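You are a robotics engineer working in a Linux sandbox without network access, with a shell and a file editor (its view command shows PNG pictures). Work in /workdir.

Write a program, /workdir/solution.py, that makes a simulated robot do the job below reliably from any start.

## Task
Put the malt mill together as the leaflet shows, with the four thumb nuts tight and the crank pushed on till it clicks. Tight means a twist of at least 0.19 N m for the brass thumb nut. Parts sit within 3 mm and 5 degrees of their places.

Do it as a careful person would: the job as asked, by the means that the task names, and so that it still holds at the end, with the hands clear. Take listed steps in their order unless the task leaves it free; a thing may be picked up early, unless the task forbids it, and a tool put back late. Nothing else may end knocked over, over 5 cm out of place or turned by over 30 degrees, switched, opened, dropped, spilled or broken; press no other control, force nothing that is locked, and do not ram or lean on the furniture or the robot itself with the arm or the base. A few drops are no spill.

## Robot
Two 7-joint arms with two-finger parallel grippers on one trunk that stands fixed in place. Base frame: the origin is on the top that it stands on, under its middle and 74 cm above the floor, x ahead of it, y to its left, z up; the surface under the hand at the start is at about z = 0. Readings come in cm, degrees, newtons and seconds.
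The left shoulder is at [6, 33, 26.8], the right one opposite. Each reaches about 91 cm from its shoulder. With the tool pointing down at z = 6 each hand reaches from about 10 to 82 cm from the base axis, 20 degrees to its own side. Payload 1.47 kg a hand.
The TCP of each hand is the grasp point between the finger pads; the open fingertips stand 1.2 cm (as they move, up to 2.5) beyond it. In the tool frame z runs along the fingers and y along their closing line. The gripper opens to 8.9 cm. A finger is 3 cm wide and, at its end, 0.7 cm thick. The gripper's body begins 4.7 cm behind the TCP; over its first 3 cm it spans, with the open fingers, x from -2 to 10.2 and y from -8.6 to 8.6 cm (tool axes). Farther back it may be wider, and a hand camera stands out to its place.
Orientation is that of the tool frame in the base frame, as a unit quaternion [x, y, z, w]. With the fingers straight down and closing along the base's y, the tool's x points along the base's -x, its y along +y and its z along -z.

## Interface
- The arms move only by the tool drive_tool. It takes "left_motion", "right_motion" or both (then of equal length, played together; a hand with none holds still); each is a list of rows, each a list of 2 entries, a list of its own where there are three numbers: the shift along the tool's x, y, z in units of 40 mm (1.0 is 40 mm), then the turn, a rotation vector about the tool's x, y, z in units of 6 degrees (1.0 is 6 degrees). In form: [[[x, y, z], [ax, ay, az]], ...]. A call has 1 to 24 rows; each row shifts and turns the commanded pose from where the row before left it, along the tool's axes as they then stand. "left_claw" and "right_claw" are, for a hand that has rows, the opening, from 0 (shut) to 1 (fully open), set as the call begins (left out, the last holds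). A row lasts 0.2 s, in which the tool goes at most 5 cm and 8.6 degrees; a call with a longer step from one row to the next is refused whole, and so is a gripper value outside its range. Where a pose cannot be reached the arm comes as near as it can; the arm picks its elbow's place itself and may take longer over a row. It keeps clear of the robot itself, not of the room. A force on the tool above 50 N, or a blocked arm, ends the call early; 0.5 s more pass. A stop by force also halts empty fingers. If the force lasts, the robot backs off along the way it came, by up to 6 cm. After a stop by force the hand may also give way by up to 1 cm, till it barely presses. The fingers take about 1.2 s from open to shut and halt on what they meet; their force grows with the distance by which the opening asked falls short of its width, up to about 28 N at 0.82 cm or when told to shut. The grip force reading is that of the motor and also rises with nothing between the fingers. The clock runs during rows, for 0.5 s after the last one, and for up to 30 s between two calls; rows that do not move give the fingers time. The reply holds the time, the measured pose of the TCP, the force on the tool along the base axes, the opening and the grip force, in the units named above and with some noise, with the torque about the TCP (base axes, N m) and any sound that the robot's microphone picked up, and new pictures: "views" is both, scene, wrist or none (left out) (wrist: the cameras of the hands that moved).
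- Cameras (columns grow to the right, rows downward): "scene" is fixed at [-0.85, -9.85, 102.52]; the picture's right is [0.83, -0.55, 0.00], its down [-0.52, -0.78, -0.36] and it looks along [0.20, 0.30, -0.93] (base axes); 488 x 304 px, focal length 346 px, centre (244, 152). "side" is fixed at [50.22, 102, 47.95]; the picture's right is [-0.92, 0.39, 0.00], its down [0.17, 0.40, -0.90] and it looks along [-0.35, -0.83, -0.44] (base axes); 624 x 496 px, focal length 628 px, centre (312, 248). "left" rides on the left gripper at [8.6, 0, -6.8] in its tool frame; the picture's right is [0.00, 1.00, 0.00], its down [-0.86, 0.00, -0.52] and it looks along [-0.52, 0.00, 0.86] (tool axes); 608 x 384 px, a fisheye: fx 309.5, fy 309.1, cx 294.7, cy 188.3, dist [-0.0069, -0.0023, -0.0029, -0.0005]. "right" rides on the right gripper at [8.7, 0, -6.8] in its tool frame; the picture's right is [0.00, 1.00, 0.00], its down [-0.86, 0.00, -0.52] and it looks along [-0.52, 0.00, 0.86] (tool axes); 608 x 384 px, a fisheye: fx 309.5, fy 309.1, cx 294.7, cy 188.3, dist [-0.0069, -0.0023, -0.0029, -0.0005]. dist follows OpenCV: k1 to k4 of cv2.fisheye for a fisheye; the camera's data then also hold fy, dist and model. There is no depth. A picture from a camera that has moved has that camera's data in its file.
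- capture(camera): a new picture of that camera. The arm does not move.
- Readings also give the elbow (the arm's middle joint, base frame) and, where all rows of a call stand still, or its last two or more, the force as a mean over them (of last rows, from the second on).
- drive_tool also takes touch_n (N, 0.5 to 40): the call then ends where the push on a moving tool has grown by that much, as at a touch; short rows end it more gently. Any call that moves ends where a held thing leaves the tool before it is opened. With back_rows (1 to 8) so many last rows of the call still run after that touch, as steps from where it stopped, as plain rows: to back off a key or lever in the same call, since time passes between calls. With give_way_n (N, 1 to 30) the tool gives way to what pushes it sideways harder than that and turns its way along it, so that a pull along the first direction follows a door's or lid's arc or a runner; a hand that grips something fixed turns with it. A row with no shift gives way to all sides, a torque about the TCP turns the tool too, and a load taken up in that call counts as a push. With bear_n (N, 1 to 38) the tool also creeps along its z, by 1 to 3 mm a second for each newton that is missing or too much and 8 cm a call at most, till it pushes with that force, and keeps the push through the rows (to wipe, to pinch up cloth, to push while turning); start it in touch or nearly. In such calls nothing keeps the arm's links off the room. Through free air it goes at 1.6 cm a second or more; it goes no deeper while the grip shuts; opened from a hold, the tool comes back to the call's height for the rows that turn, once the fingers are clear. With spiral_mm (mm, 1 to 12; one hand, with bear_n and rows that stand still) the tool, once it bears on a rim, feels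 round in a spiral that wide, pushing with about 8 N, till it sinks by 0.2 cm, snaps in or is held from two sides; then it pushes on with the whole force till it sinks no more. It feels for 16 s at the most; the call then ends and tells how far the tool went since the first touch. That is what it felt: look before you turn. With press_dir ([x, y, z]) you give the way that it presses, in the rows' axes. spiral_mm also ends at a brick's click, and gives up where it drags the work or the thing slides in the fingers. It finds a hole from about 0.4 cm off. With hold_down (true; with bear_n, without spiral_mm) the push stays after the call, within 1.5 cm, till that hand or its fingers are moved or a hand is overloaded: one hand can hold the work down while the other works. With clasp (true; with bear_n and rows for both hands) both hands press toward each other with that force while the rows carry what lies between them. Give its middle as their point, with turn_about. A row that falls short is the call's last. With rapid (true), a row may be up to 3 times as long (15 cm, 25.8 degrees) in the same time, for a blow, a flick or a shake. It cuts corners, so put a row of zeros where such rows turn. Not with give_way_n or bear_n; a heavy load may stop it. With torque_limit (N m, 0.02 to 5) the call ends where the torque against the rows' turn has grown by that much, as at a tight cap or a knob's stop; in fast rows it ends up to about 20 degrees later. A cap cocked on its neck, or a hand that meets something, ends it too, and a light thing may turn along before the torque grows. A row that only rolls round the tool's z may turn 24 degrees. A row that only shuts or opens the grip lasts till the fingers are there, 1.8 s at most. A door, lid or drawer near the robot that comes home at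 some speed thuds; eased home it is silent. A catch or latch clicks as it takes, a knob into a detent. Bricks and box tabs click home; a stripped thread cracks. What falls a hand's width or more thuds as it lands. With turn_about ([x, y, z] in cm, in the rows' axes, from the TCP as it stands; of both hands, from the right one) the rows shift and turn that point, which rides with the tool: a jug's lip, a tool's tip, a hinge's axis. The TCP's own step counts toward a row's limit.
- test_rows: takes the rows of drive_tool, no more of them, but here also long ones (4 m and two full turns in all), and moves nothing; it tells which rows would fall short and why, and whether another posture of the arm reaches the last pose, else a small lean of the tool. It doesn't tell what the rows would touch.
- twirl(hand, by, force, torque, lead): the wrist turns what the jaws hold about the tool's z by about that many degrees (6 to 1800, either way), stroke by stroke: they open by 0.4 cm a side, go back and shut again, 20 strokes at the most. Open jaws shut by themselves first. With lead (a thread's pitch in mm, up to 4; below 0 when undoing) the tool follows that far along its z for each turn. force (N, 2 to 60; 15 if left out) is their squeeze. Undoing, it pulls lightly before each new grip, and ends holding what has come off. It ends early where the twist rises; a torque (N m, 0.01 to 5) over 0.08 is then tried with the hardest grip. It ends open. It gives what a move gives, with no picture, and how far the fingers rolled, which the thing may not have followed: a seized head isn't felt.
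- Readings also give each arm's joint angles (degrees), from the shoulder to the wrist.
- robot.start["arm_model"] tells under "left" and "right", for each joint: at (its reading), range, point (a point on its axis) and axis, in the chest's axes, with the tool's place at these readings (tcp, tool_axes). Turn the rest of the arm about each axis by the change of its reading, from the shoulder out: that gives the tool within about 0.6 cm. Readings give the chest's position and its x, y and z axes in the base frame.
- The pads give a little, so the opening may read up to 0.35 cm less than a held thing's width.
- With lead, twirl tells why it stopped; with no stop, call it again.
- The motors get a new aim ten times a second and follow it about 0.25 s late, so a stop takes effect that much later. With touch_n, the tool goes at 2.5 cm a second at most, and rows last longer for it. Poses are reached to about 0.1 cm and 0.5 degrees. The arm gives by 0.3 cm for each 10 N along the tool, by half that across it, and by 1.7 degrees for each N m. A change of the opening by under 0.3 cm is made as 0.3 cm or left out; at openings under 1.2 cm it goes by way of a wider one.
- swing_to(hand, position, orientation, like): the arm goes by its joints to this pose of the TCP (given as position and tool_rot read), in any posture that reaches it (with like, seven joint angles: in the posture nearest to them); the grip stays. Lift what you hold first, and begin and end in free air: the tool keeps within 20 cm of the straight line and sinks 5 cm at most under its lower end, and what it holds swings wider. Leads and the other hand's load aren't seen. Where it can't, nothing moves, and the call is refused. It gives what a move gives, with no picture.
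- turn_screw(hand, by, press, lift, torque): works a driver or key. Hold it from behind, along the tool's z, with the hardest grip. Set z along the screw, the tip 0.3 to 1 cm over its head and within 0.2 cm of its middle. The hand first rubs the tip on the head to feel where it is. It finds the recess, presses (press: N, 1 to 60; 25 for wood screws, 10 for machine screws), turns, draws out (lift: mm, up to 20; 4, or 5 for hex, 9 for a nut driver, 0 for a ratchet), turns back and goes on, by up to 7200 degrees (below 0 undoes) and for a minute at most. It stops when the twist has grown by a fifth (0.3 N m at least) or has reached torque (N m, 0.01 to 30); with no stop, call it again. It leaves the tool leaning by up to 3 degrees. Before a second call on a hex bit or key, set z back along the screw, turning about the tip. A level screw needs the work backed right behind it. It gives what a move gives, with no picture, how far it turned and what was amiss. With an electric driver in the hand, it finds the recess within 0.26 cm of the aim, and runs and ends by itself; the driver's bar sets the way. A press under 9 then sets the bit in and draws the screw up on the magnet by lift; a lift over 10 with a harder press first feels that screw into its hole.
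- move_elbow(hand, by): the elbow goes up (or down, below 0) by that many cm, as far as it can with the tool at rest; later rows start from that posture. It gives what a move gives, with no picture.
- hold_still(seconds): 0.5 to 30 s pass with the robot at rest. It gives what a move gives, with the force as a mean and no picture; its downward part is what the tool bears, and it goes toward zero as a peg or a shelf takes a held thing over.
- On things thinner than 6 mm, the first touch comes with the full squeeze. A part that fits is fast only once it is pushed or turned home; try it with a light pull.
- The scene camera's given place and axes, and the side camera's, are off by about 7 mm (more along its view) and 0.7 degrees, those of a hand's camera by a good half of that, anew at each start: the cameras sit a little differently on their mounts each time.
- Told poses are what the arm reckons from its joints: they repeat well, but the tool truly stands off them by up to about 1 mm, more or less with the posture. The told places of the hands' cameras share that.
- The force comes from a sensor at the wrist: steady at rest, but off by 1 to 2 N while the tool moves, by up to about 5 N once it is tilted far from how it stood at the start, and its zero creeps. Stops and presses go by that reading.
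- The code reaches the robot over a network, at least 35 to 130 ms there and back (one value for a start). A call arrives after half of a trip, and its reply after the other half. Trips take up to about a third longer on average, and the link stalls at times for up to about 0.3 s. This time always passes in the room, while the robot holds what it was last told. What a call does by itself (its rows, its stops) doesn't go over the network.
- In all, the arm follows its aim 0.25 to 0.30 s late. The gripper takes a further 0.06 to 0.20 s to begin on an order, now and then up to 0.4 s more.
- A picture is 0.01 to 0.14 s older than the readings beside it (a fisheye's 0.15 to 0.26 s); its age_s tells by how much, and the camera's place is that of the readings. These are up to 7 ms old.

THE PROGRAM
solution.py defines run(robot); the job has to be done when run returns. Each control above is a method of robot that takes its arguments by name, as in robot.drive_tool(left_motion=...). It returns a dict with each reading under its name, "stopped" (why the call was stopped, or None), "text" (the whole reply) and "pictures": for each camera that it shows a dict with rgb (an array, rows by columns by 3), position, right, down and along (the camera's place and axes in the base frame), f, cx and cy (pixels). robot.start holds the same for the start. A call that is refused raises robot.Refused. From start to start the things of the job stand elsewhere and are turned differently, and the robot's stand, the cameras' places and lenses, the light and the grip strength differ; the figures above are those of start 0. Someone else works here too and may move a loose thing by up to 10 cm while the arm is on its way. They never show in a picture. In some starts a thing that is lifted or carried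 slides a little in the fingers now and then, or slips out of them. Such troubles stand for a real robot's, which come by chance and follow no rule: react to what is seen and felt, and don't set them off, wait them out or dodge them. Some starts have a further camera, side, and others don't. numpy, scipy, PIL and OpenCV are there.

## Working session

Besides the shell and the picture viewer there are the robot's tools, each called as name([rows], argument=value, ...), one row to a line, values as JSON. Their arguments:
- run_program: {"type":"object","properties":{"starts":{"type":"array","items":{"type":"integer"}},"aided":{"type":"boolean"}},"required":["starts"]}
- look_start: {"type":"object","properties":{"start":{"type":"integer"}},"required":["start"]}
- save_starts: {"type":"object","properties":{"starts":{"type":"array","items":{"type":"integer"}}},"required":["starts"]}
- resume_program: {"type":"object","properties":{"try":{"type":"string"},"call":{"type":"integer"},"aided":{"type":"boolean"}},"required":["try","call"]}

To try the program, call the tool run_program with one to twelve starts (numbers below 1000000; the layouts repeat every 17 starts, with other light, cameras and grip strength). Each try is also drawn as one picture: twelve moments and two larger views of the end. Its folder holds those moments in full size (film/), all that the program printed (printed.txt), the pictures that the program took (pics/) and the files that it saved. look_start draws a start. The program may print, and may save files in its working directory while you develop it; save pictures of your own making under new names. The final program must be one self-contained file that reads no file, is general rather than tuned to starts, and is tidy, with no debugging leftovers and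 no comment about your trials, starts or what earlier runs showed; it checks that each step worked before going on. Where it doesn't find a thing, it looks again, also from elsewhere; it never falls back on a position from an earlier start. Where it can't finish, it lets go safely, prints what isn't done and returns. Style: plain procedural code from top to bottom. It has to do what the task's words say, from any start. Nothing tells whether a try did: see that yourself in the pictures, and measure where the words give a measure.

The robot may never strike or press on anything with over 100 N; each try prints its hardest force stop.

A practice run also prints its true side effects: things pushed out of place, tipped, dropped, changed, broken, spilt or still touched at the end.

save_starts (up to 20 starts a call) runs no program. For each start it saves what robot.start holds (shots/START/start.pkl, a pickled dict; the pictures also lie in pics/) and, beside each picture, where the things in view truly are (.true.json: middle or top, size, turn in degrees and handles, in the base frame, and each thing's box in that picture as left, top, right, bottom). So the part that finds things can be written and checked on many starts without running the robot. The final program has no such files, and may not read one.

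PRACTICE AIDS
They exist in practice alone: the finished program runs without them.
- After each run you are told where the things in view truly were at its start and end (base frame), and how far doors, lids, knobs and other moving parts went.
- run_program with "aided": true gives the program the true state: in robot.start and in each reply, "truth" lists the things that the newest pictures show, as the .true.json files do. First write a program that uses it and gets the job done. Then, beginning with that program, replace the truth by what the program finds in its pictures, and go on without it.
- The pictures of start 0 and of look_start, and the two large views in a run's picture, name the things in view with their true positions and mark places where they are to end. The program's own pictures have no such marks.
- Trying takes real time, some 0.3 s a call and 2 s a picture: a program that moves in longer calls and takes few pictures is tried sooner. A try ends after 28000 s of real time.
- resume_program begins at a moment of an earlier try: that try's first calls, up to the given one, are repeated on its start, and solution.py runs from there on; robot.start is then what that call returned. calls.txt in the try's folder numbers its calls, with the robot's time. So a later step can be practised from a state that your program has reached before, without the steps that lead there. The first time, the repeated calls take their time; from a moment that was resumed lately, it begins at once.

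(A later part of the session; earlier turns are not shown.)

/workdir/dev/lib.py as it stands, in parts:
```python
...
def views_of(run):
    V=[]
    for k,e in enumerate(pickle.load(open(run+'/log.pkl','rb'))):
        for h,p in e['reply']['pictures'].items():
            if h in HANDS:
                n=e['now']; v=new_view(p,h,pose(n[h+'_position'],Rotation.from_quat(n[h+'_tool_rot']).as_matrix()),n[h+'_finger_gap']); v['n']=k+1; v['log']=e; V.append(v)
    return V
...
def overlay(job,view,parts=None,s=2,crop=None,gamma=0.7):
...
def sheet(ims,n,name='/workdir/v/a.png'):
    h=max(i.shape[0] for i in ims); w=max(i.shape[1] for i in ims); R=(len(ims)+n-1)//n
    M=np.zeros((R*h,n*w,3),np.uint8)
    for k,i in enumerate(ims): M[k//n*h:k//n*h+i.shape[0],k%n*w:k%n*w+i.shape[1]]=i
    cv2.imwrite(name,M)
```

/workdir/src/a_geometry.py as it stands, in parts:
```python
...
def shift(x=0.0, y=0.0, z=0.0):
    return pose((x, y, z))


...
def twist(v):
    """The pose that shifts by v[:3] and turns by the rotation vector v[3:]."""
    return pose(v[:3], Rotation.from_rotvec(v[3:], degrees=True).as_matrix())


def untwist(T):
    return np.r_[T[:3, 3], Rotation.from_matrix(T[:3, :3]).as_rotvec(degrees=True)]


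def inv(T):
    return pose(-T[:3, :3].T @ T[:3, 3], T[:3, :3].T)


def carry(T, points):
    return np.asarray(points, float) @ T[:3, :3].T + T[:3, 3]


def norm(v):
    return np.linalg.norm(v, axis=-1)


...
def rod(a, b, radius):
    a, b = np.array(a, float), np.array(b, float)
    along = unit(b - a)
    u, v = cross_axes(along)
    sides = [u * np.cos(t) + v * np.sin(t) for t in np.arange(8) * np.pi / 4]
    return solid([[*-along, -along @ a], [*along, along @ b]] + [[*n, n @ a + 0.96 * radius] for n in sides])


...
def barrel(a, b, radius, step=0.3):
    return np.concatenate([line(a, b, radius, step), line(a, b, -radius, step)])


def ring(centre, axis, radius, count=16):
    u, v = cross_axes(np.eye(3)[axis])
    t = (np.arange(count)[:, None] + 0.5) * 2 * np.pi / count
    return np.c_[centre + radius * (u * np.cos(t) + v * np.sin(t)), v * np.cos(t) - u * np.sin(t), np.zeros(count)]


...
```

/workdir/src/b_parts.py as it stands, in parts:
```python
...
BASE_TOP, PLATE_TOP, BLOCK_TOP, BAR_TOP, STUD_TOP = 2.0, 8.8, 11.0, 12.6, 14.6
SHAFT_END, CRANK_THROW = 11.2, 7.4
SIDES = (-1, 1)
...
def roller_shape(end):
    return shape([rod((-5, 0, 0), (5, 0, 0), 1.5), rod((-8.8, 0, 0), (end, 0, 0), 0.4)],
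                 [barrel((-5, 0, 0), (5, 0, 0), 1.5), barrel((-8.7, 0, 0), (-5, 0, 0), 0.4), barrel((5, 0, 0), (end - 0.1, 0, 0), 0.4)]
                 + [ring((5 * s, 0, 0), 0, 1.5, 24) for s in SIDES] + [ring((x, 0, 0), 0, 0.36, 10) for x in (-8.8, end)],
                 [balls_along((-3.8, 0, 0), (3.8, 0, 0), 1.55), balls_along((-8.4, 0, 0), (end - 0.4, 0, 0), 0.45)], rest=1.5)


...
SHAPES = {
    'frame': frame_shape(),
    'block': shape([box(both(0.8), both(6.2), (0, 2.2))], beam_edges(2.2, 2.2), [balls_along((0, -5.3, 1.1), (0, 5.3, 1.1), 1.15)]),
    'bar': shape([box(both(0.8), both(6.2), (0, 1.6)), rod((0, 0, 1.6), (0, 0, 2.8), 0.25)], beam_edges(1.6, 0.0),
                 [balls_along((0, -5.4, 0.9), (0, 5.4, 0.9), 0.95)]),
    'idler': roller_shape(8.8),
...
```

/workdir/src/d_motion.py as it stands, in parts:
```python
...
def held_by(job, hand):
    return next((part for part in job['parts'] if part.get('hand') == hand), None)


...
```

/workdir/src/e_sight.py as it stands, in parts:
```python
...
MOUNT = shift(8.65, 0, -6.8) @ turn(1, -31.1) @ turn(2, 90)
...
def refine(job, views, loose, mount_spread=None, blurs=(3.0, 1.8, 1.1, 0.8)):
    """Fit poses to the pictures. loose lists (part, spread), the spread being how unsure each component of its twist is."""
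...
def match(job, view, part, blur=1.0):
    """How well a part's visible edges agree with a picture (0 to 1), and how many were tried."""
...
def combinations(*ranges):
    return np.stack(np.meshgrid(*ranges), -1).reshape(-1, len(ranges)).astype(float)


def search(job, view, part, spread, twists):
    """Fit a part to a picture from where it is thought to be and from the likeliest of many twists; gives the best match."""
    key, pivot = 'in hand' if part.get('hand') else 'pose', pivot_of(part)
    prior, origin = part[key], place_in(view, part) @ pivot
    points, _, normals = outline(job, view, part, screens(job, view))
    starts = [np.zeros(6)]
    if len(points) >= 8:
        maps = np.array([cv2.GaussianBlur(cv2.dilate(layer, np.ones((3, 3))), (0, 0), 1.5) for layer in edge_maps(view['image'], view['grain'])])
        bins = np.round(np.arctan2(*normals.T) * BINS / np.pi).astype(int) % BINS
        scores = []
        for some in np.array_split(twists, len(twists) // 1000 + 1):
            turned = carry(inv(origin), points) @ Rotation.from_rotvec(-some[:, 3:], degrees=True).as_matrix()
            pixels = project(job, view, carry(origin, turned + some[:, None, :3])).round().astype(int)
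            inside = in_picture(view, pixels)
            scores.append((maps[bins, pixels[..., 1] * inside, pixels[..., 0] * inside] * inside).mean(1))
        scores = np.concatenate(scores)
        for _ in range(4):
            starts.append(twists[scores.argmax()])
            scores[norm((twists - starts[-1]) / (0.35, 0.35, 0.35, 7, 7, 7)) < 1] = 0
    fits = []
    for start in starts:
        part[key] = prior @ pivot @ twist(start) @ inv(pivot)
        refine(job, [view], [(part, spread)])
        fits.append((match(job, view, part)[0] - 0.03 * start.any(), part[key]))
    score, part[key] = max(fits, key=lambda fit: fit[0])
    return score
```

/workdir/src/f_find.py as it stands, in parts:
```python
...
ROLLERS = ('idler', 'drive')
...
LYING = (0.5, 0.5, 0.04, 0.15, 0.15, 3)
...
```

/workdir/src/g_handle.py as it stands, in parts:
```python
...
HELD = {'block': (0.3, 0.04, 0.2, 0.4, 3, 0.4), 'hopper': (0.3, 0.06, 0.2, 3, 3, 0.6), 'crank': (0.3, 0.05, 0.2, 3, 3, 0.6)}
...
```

View /workdir/v/a.png

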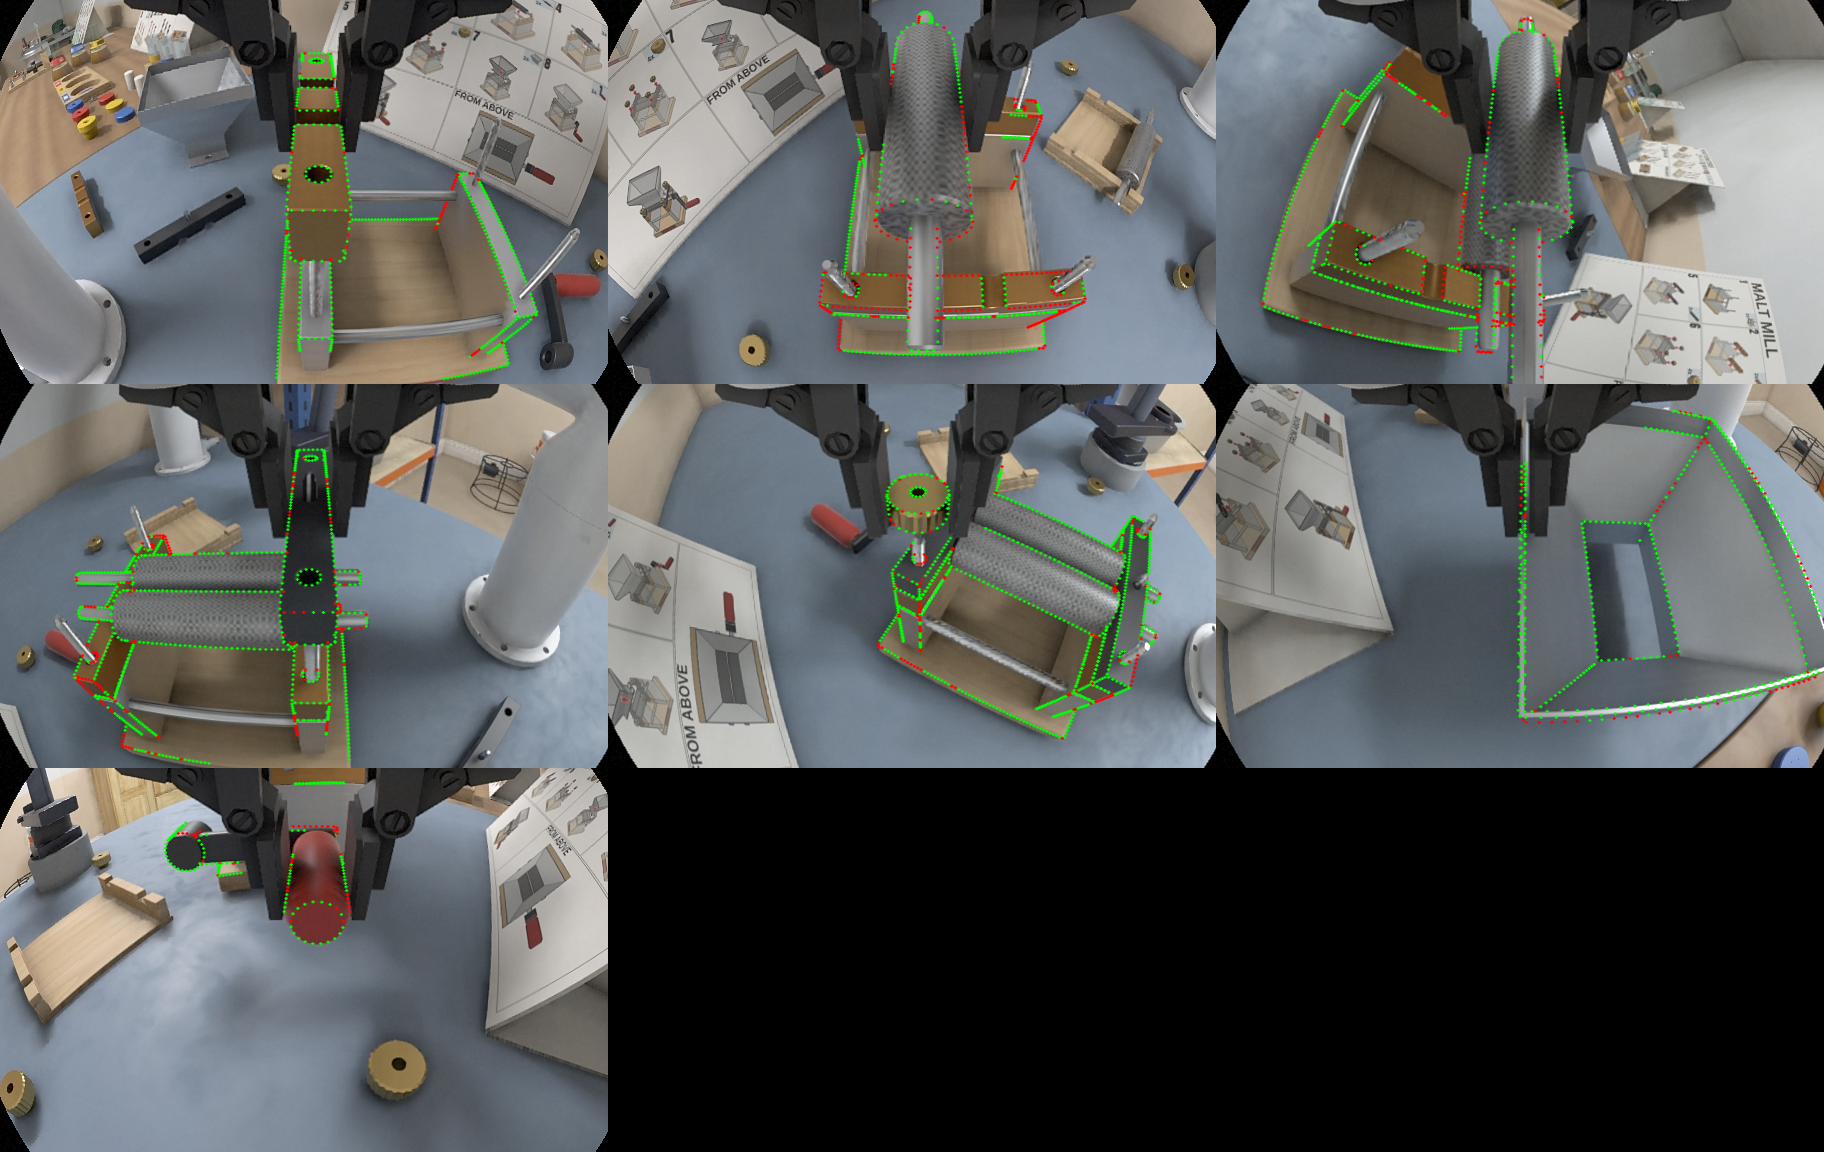

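```bash
cd /workdir; cat > dev/s2.py <<'E'
from lib import *
import copy
SL=combinations(np.arange(-1.5,1.51,0.15),[0],np.arange(-0.6,1.0,0.2),[0],np.arange(-21,22,3),[0])
rng=np.random.default_rng(1); ims=[]
for run,ns in (('012_start12',(69,95,121)),('016_start12',(18,))):
  for v in views_of('runs/'+run):
    if v['n'] not in ns: continue
    job=copy.deepcopy(v['log']['job']); job['frame']=job['parts'][0]
    part=held_by(job,v['hand'])
    k=part['kind']; sp=HELD.get(k,HELD['block']); nom=part['in hand']
    search(job,v,part,sp,SL); good=part['in hand']; refine(job,[v],[(job['frame'],LYING)])
    print(k,v['hand'],untwist(shift(z=-1.7)@good@inv(nom)@shift(z=1.7)),untwist(inv(MOUNT)@job['mount'][v['hand']]))
    if k in ROLLERS: ims.append(overlay(job,v,[part,job['frame']],s=2)[:,200:1000]); continue
    for n in range(60):
        d=np.array([rng.uniform(-1,1),0,rng.uniform(-.6,.2),0,rng.uniform(-15,15),0])
        part['in hand']=shift(z=1.7)@twist(d)@shift(z=-1.7)@nom
        sc=search(job,v,part,sp,SL)
        B=SHAPES[k]['balls'][:,:3]
        if norm(carry(part['in hand'],B)-carry(good,B)).max()>0.7:
            print(n,d,untwist(shift(z=-1.7)@part['in hand']@inv(nom)@shift(z=1.7)),sc,match(job,v,part)); ims.append(overlay(job,v,[part],s=2)[:,200:1000]); break
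sheet(ims,2)
E
python3 dev/s2.py
```

```text
block left [ 0.022  0.006 -0.094  0.312 -0.294  0.112] [-0.136 -0.26  -0.8   -0.189  0.238  0.236]
13 [-0.875  0.    -0.087  0.    10.579  0.   ] [ 0.388  0.037  1.044  0.166 30.959  0.347] 0.7712950022601262 (np.float64(0.8012950022601262), 74)
idler right [-0.001  0.031 -0.159  0.112  1.327  0.36 ] [ 0.16  -0.334 -0.46  -0.304  0.098 -0.377]
drive left [-0.043  0.012 -0.051  0.005  0.709 -0.268] [-0.136 -0.26  -0.8   -0.189  0.238  0.236]
crank right [-0.053  0.01  -0.003  1.695 -1.188 -0.08 ] [ 0.16  -0.334 -0.46  -0.304  0.098 -0.377]
1 [ 0.019  0.    -0.191  0.     7.591  0.   ] [-0.856  0.034 -0.873 -0.013 15.935 -0.346] 0.61628734454562 (np.float64(0.64628734454562), 95)
```

View /workdir/v/a.png

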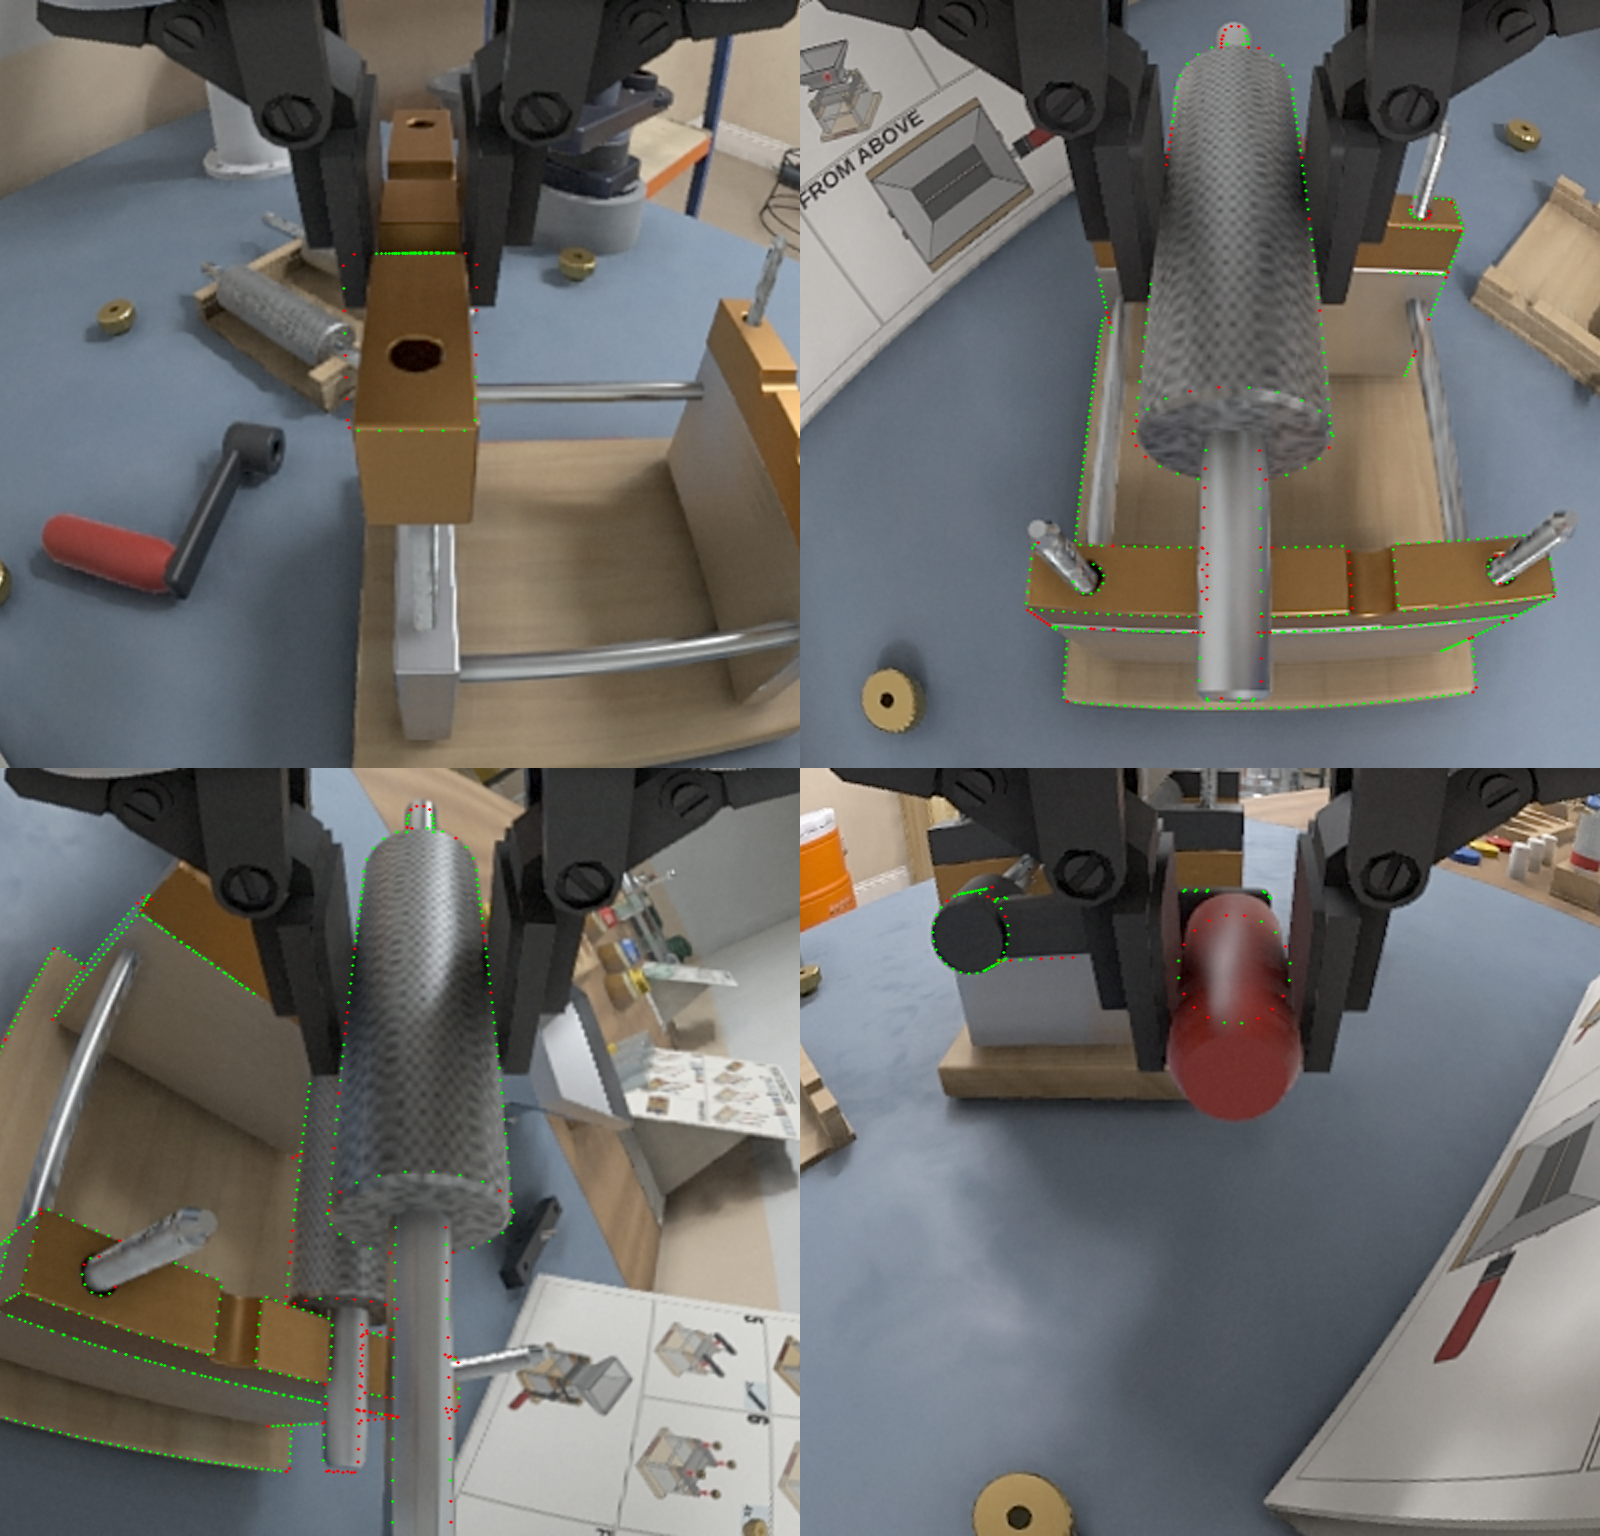

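```bash
cd /workdir; python3 - <<'E'
s=open('src/e_sight.py').read()
old=s[s.index("    fits = []\n"):]
new='''    fits = []
    for start in starts:
        part[key] = prior @ pivot @ twist(start) @ inv(pivot)
        refine(job, [view], [(part, spread)])
        score, count = match(job, view, part)
        fits.append(((score - 0.3 - 0.03 * start.any()) * count, score, part[key]))
    _, score, part[key] = max(fits, key=lambda fit: fit[0])
    return score


'''
s=s.replace(old,new).replace("gives the best match.","gives the match.")
open('src/e_sight.py','w').write(s)
s=open('src/b_parts.py').read()
s=s.replace("rod((-8.8, 0, 0), (end, 0, 0), 0.4)]","rod((-8.8, 0, 0), (end, 0, 0), 0.5)]")
s=s.replace("barrel((-8.7, 0, 0), (-5, 0, 0), 0.4), barrel((5, 0, 0), (end - 0.1, 0, 0), 0.4)]","barrel((-8.7, 0, 0), (-5, 0, 0), 0.5), barrel((5, 0, 0), (end - 0.1, 0, 0), 0.5)]")
s=s.replace("ring((x, 0, 0), 0, 0.36, 10)","ring((x, 0, 0), 0, 0.45, 10)").replace("(end - 0.4, 0, 0), 0.45)]","(end - 0.4, 0, 0), 0.55)]")
s=s.replace("SHAFT_END, CRANK_THROW = 11.2, 7.4","AXIS_Z, SHAFT_END, CRANK_THROW = 11.0, 11.2, 7.4")
open('src/b_parts.py','w').write(s)
E
python3 dev/s1.py
```

```text
012 43 block 0.80 163 ['0.00/0.80', '0.01/0.81', '0.02/0.81', '0.01/0.81', '0.01/0.80', '0.01/0.81'] 0.2s
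012 45 block 0.82 163 ['0.00/0.82', '0.00/0.82', '0.01/0.82', '0.01/0.82', '0.01/0.82', '0.00/0.82'] 0.2s
012 69 block 0.80 166 ['0.00/0.80', '0.00/0.80', '0.01/0.80', '0.01/0.80', '0.01/0.80', '0.02/0.80'] 0.2s
012 71 block 0.80 167 ['0.00/0.80', '0.02/0.79', '0.01/0.80', '0.01/0.80', '0.02/0.79', '0.01/0.80'] 0.2s
012 95 idler 0.66 134 ['0.00/0.66', '0.02/0.65', '0.01/0.65', '0.01/0.66', '0.01/0.65', '0.02/0.65'] 0.3s
012 97 idler 0.65 134 ['0.00/0.65', '0.30/0.67', '0.03/0.64', '0.01/0.65', '0.01/0.65', '0.01/0.65'] 0.2s
012 121 drive 0.72 146 ['0.00/0.72', '0.02/0.72', '0.00/0.72', '0.01/0.73', '0.01/0.72', '0.01/0.72'] 0.2s
012 123 drive 0.72 146 ['0.00/0.72', '0.01/0.71', '0.01/0.72', '0.03/0.72', '0.02/0.72', '0.00/0.73'] 0.2s
012 145 bar 0.75 161 ['0.00/0.75', '0.03/0.75', '0.01/0.75', '0.04/0.75', '0.04/0.75', '0.02/0.75'] 0.2s
012 147 bar 0.75 161 ['0.00/0.75', '0.01/0.75', '0.02/0.75', '0.02/0.75', '0.00/0.75', '0.03/0.75'] 0.2s
012 169 bar 0.78 116 ['0.00/0.78', '0.01/0.78', '0.01/0.78', '0.03/0.78', '0.03/0.78', '0.04/0.77'] 0.2s
012 171 bar 0.78 116 ['0.08/0.81', '0.02/0.79', '0.08/0.81', '0.10/0.81', '0.06/0.81', '0.08/0.81'] 0.2s
012 191 nut 0.75 66 ['0.00/0.75', '0.15/0.74', '0.05/0.76', '0.05/0.76', '0.11/0.76', '0.10/0.76'] 0.1s
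012 193 nut 0.77 66 ['0.00/0.77', '0.13/0.73', '0.03/0.76', '0.05/0.74', '0.10/0.75', '0.06/0.75'] 0.1s
015 12 hopper 0.75 450 ['0.00/0.75', '0.00/0.76', '0.03/0.75', '0.01/0.76', '0.01/0.76', '0.01/0.75'] 0.4s
015 17 hopper 0.76 468 ['0.00/0.76', '0.00/0.76', '0.00/0.76', '0.01/0.76', '0.00/0.76', '0.00/0.76'] 0.4s
015 19 hopper 0.75 466 ['0.00/0.75', '0.02/0.74', '0.02/0.73', '0.01/0.75', '0.02/0.74', '0.02/0.74'] 0.4s
015 23 hopper 0.77 456 ['0.00/0.77', '0.00/0.78', '0.01/0.77', '0.00/0.77', '0.00/0.78', '0.00/0.78'] 0.4s
016 13 crank 0.63 130 ['0.00/0.63', '0.06/0.63', '0.08/0.63', '0.01/0.62', '0.08/0.63', '0.09/0.63'] 0.2s
016 18 crank 0.62 130 ['0.00/0.62', '0.07/0.62', '0.02/0.62', '0.09/0.62', '0.07/0.63', '0.06/0.64'] 0.2s
016 20 crank 0.62 130 ['0.00/0.62', '0.01/0.62', '0.01/0.62', '0.10/0.61', '0.03/0.62', '0.07/0.61'] 0.2s
016 25 crank 0.60 130 ['0.00/0.60', '0.01/0.61', '0.04/0.61', '0.07/0.61', '0.31/0.66', '0.08/0.61'] 0.2s
```

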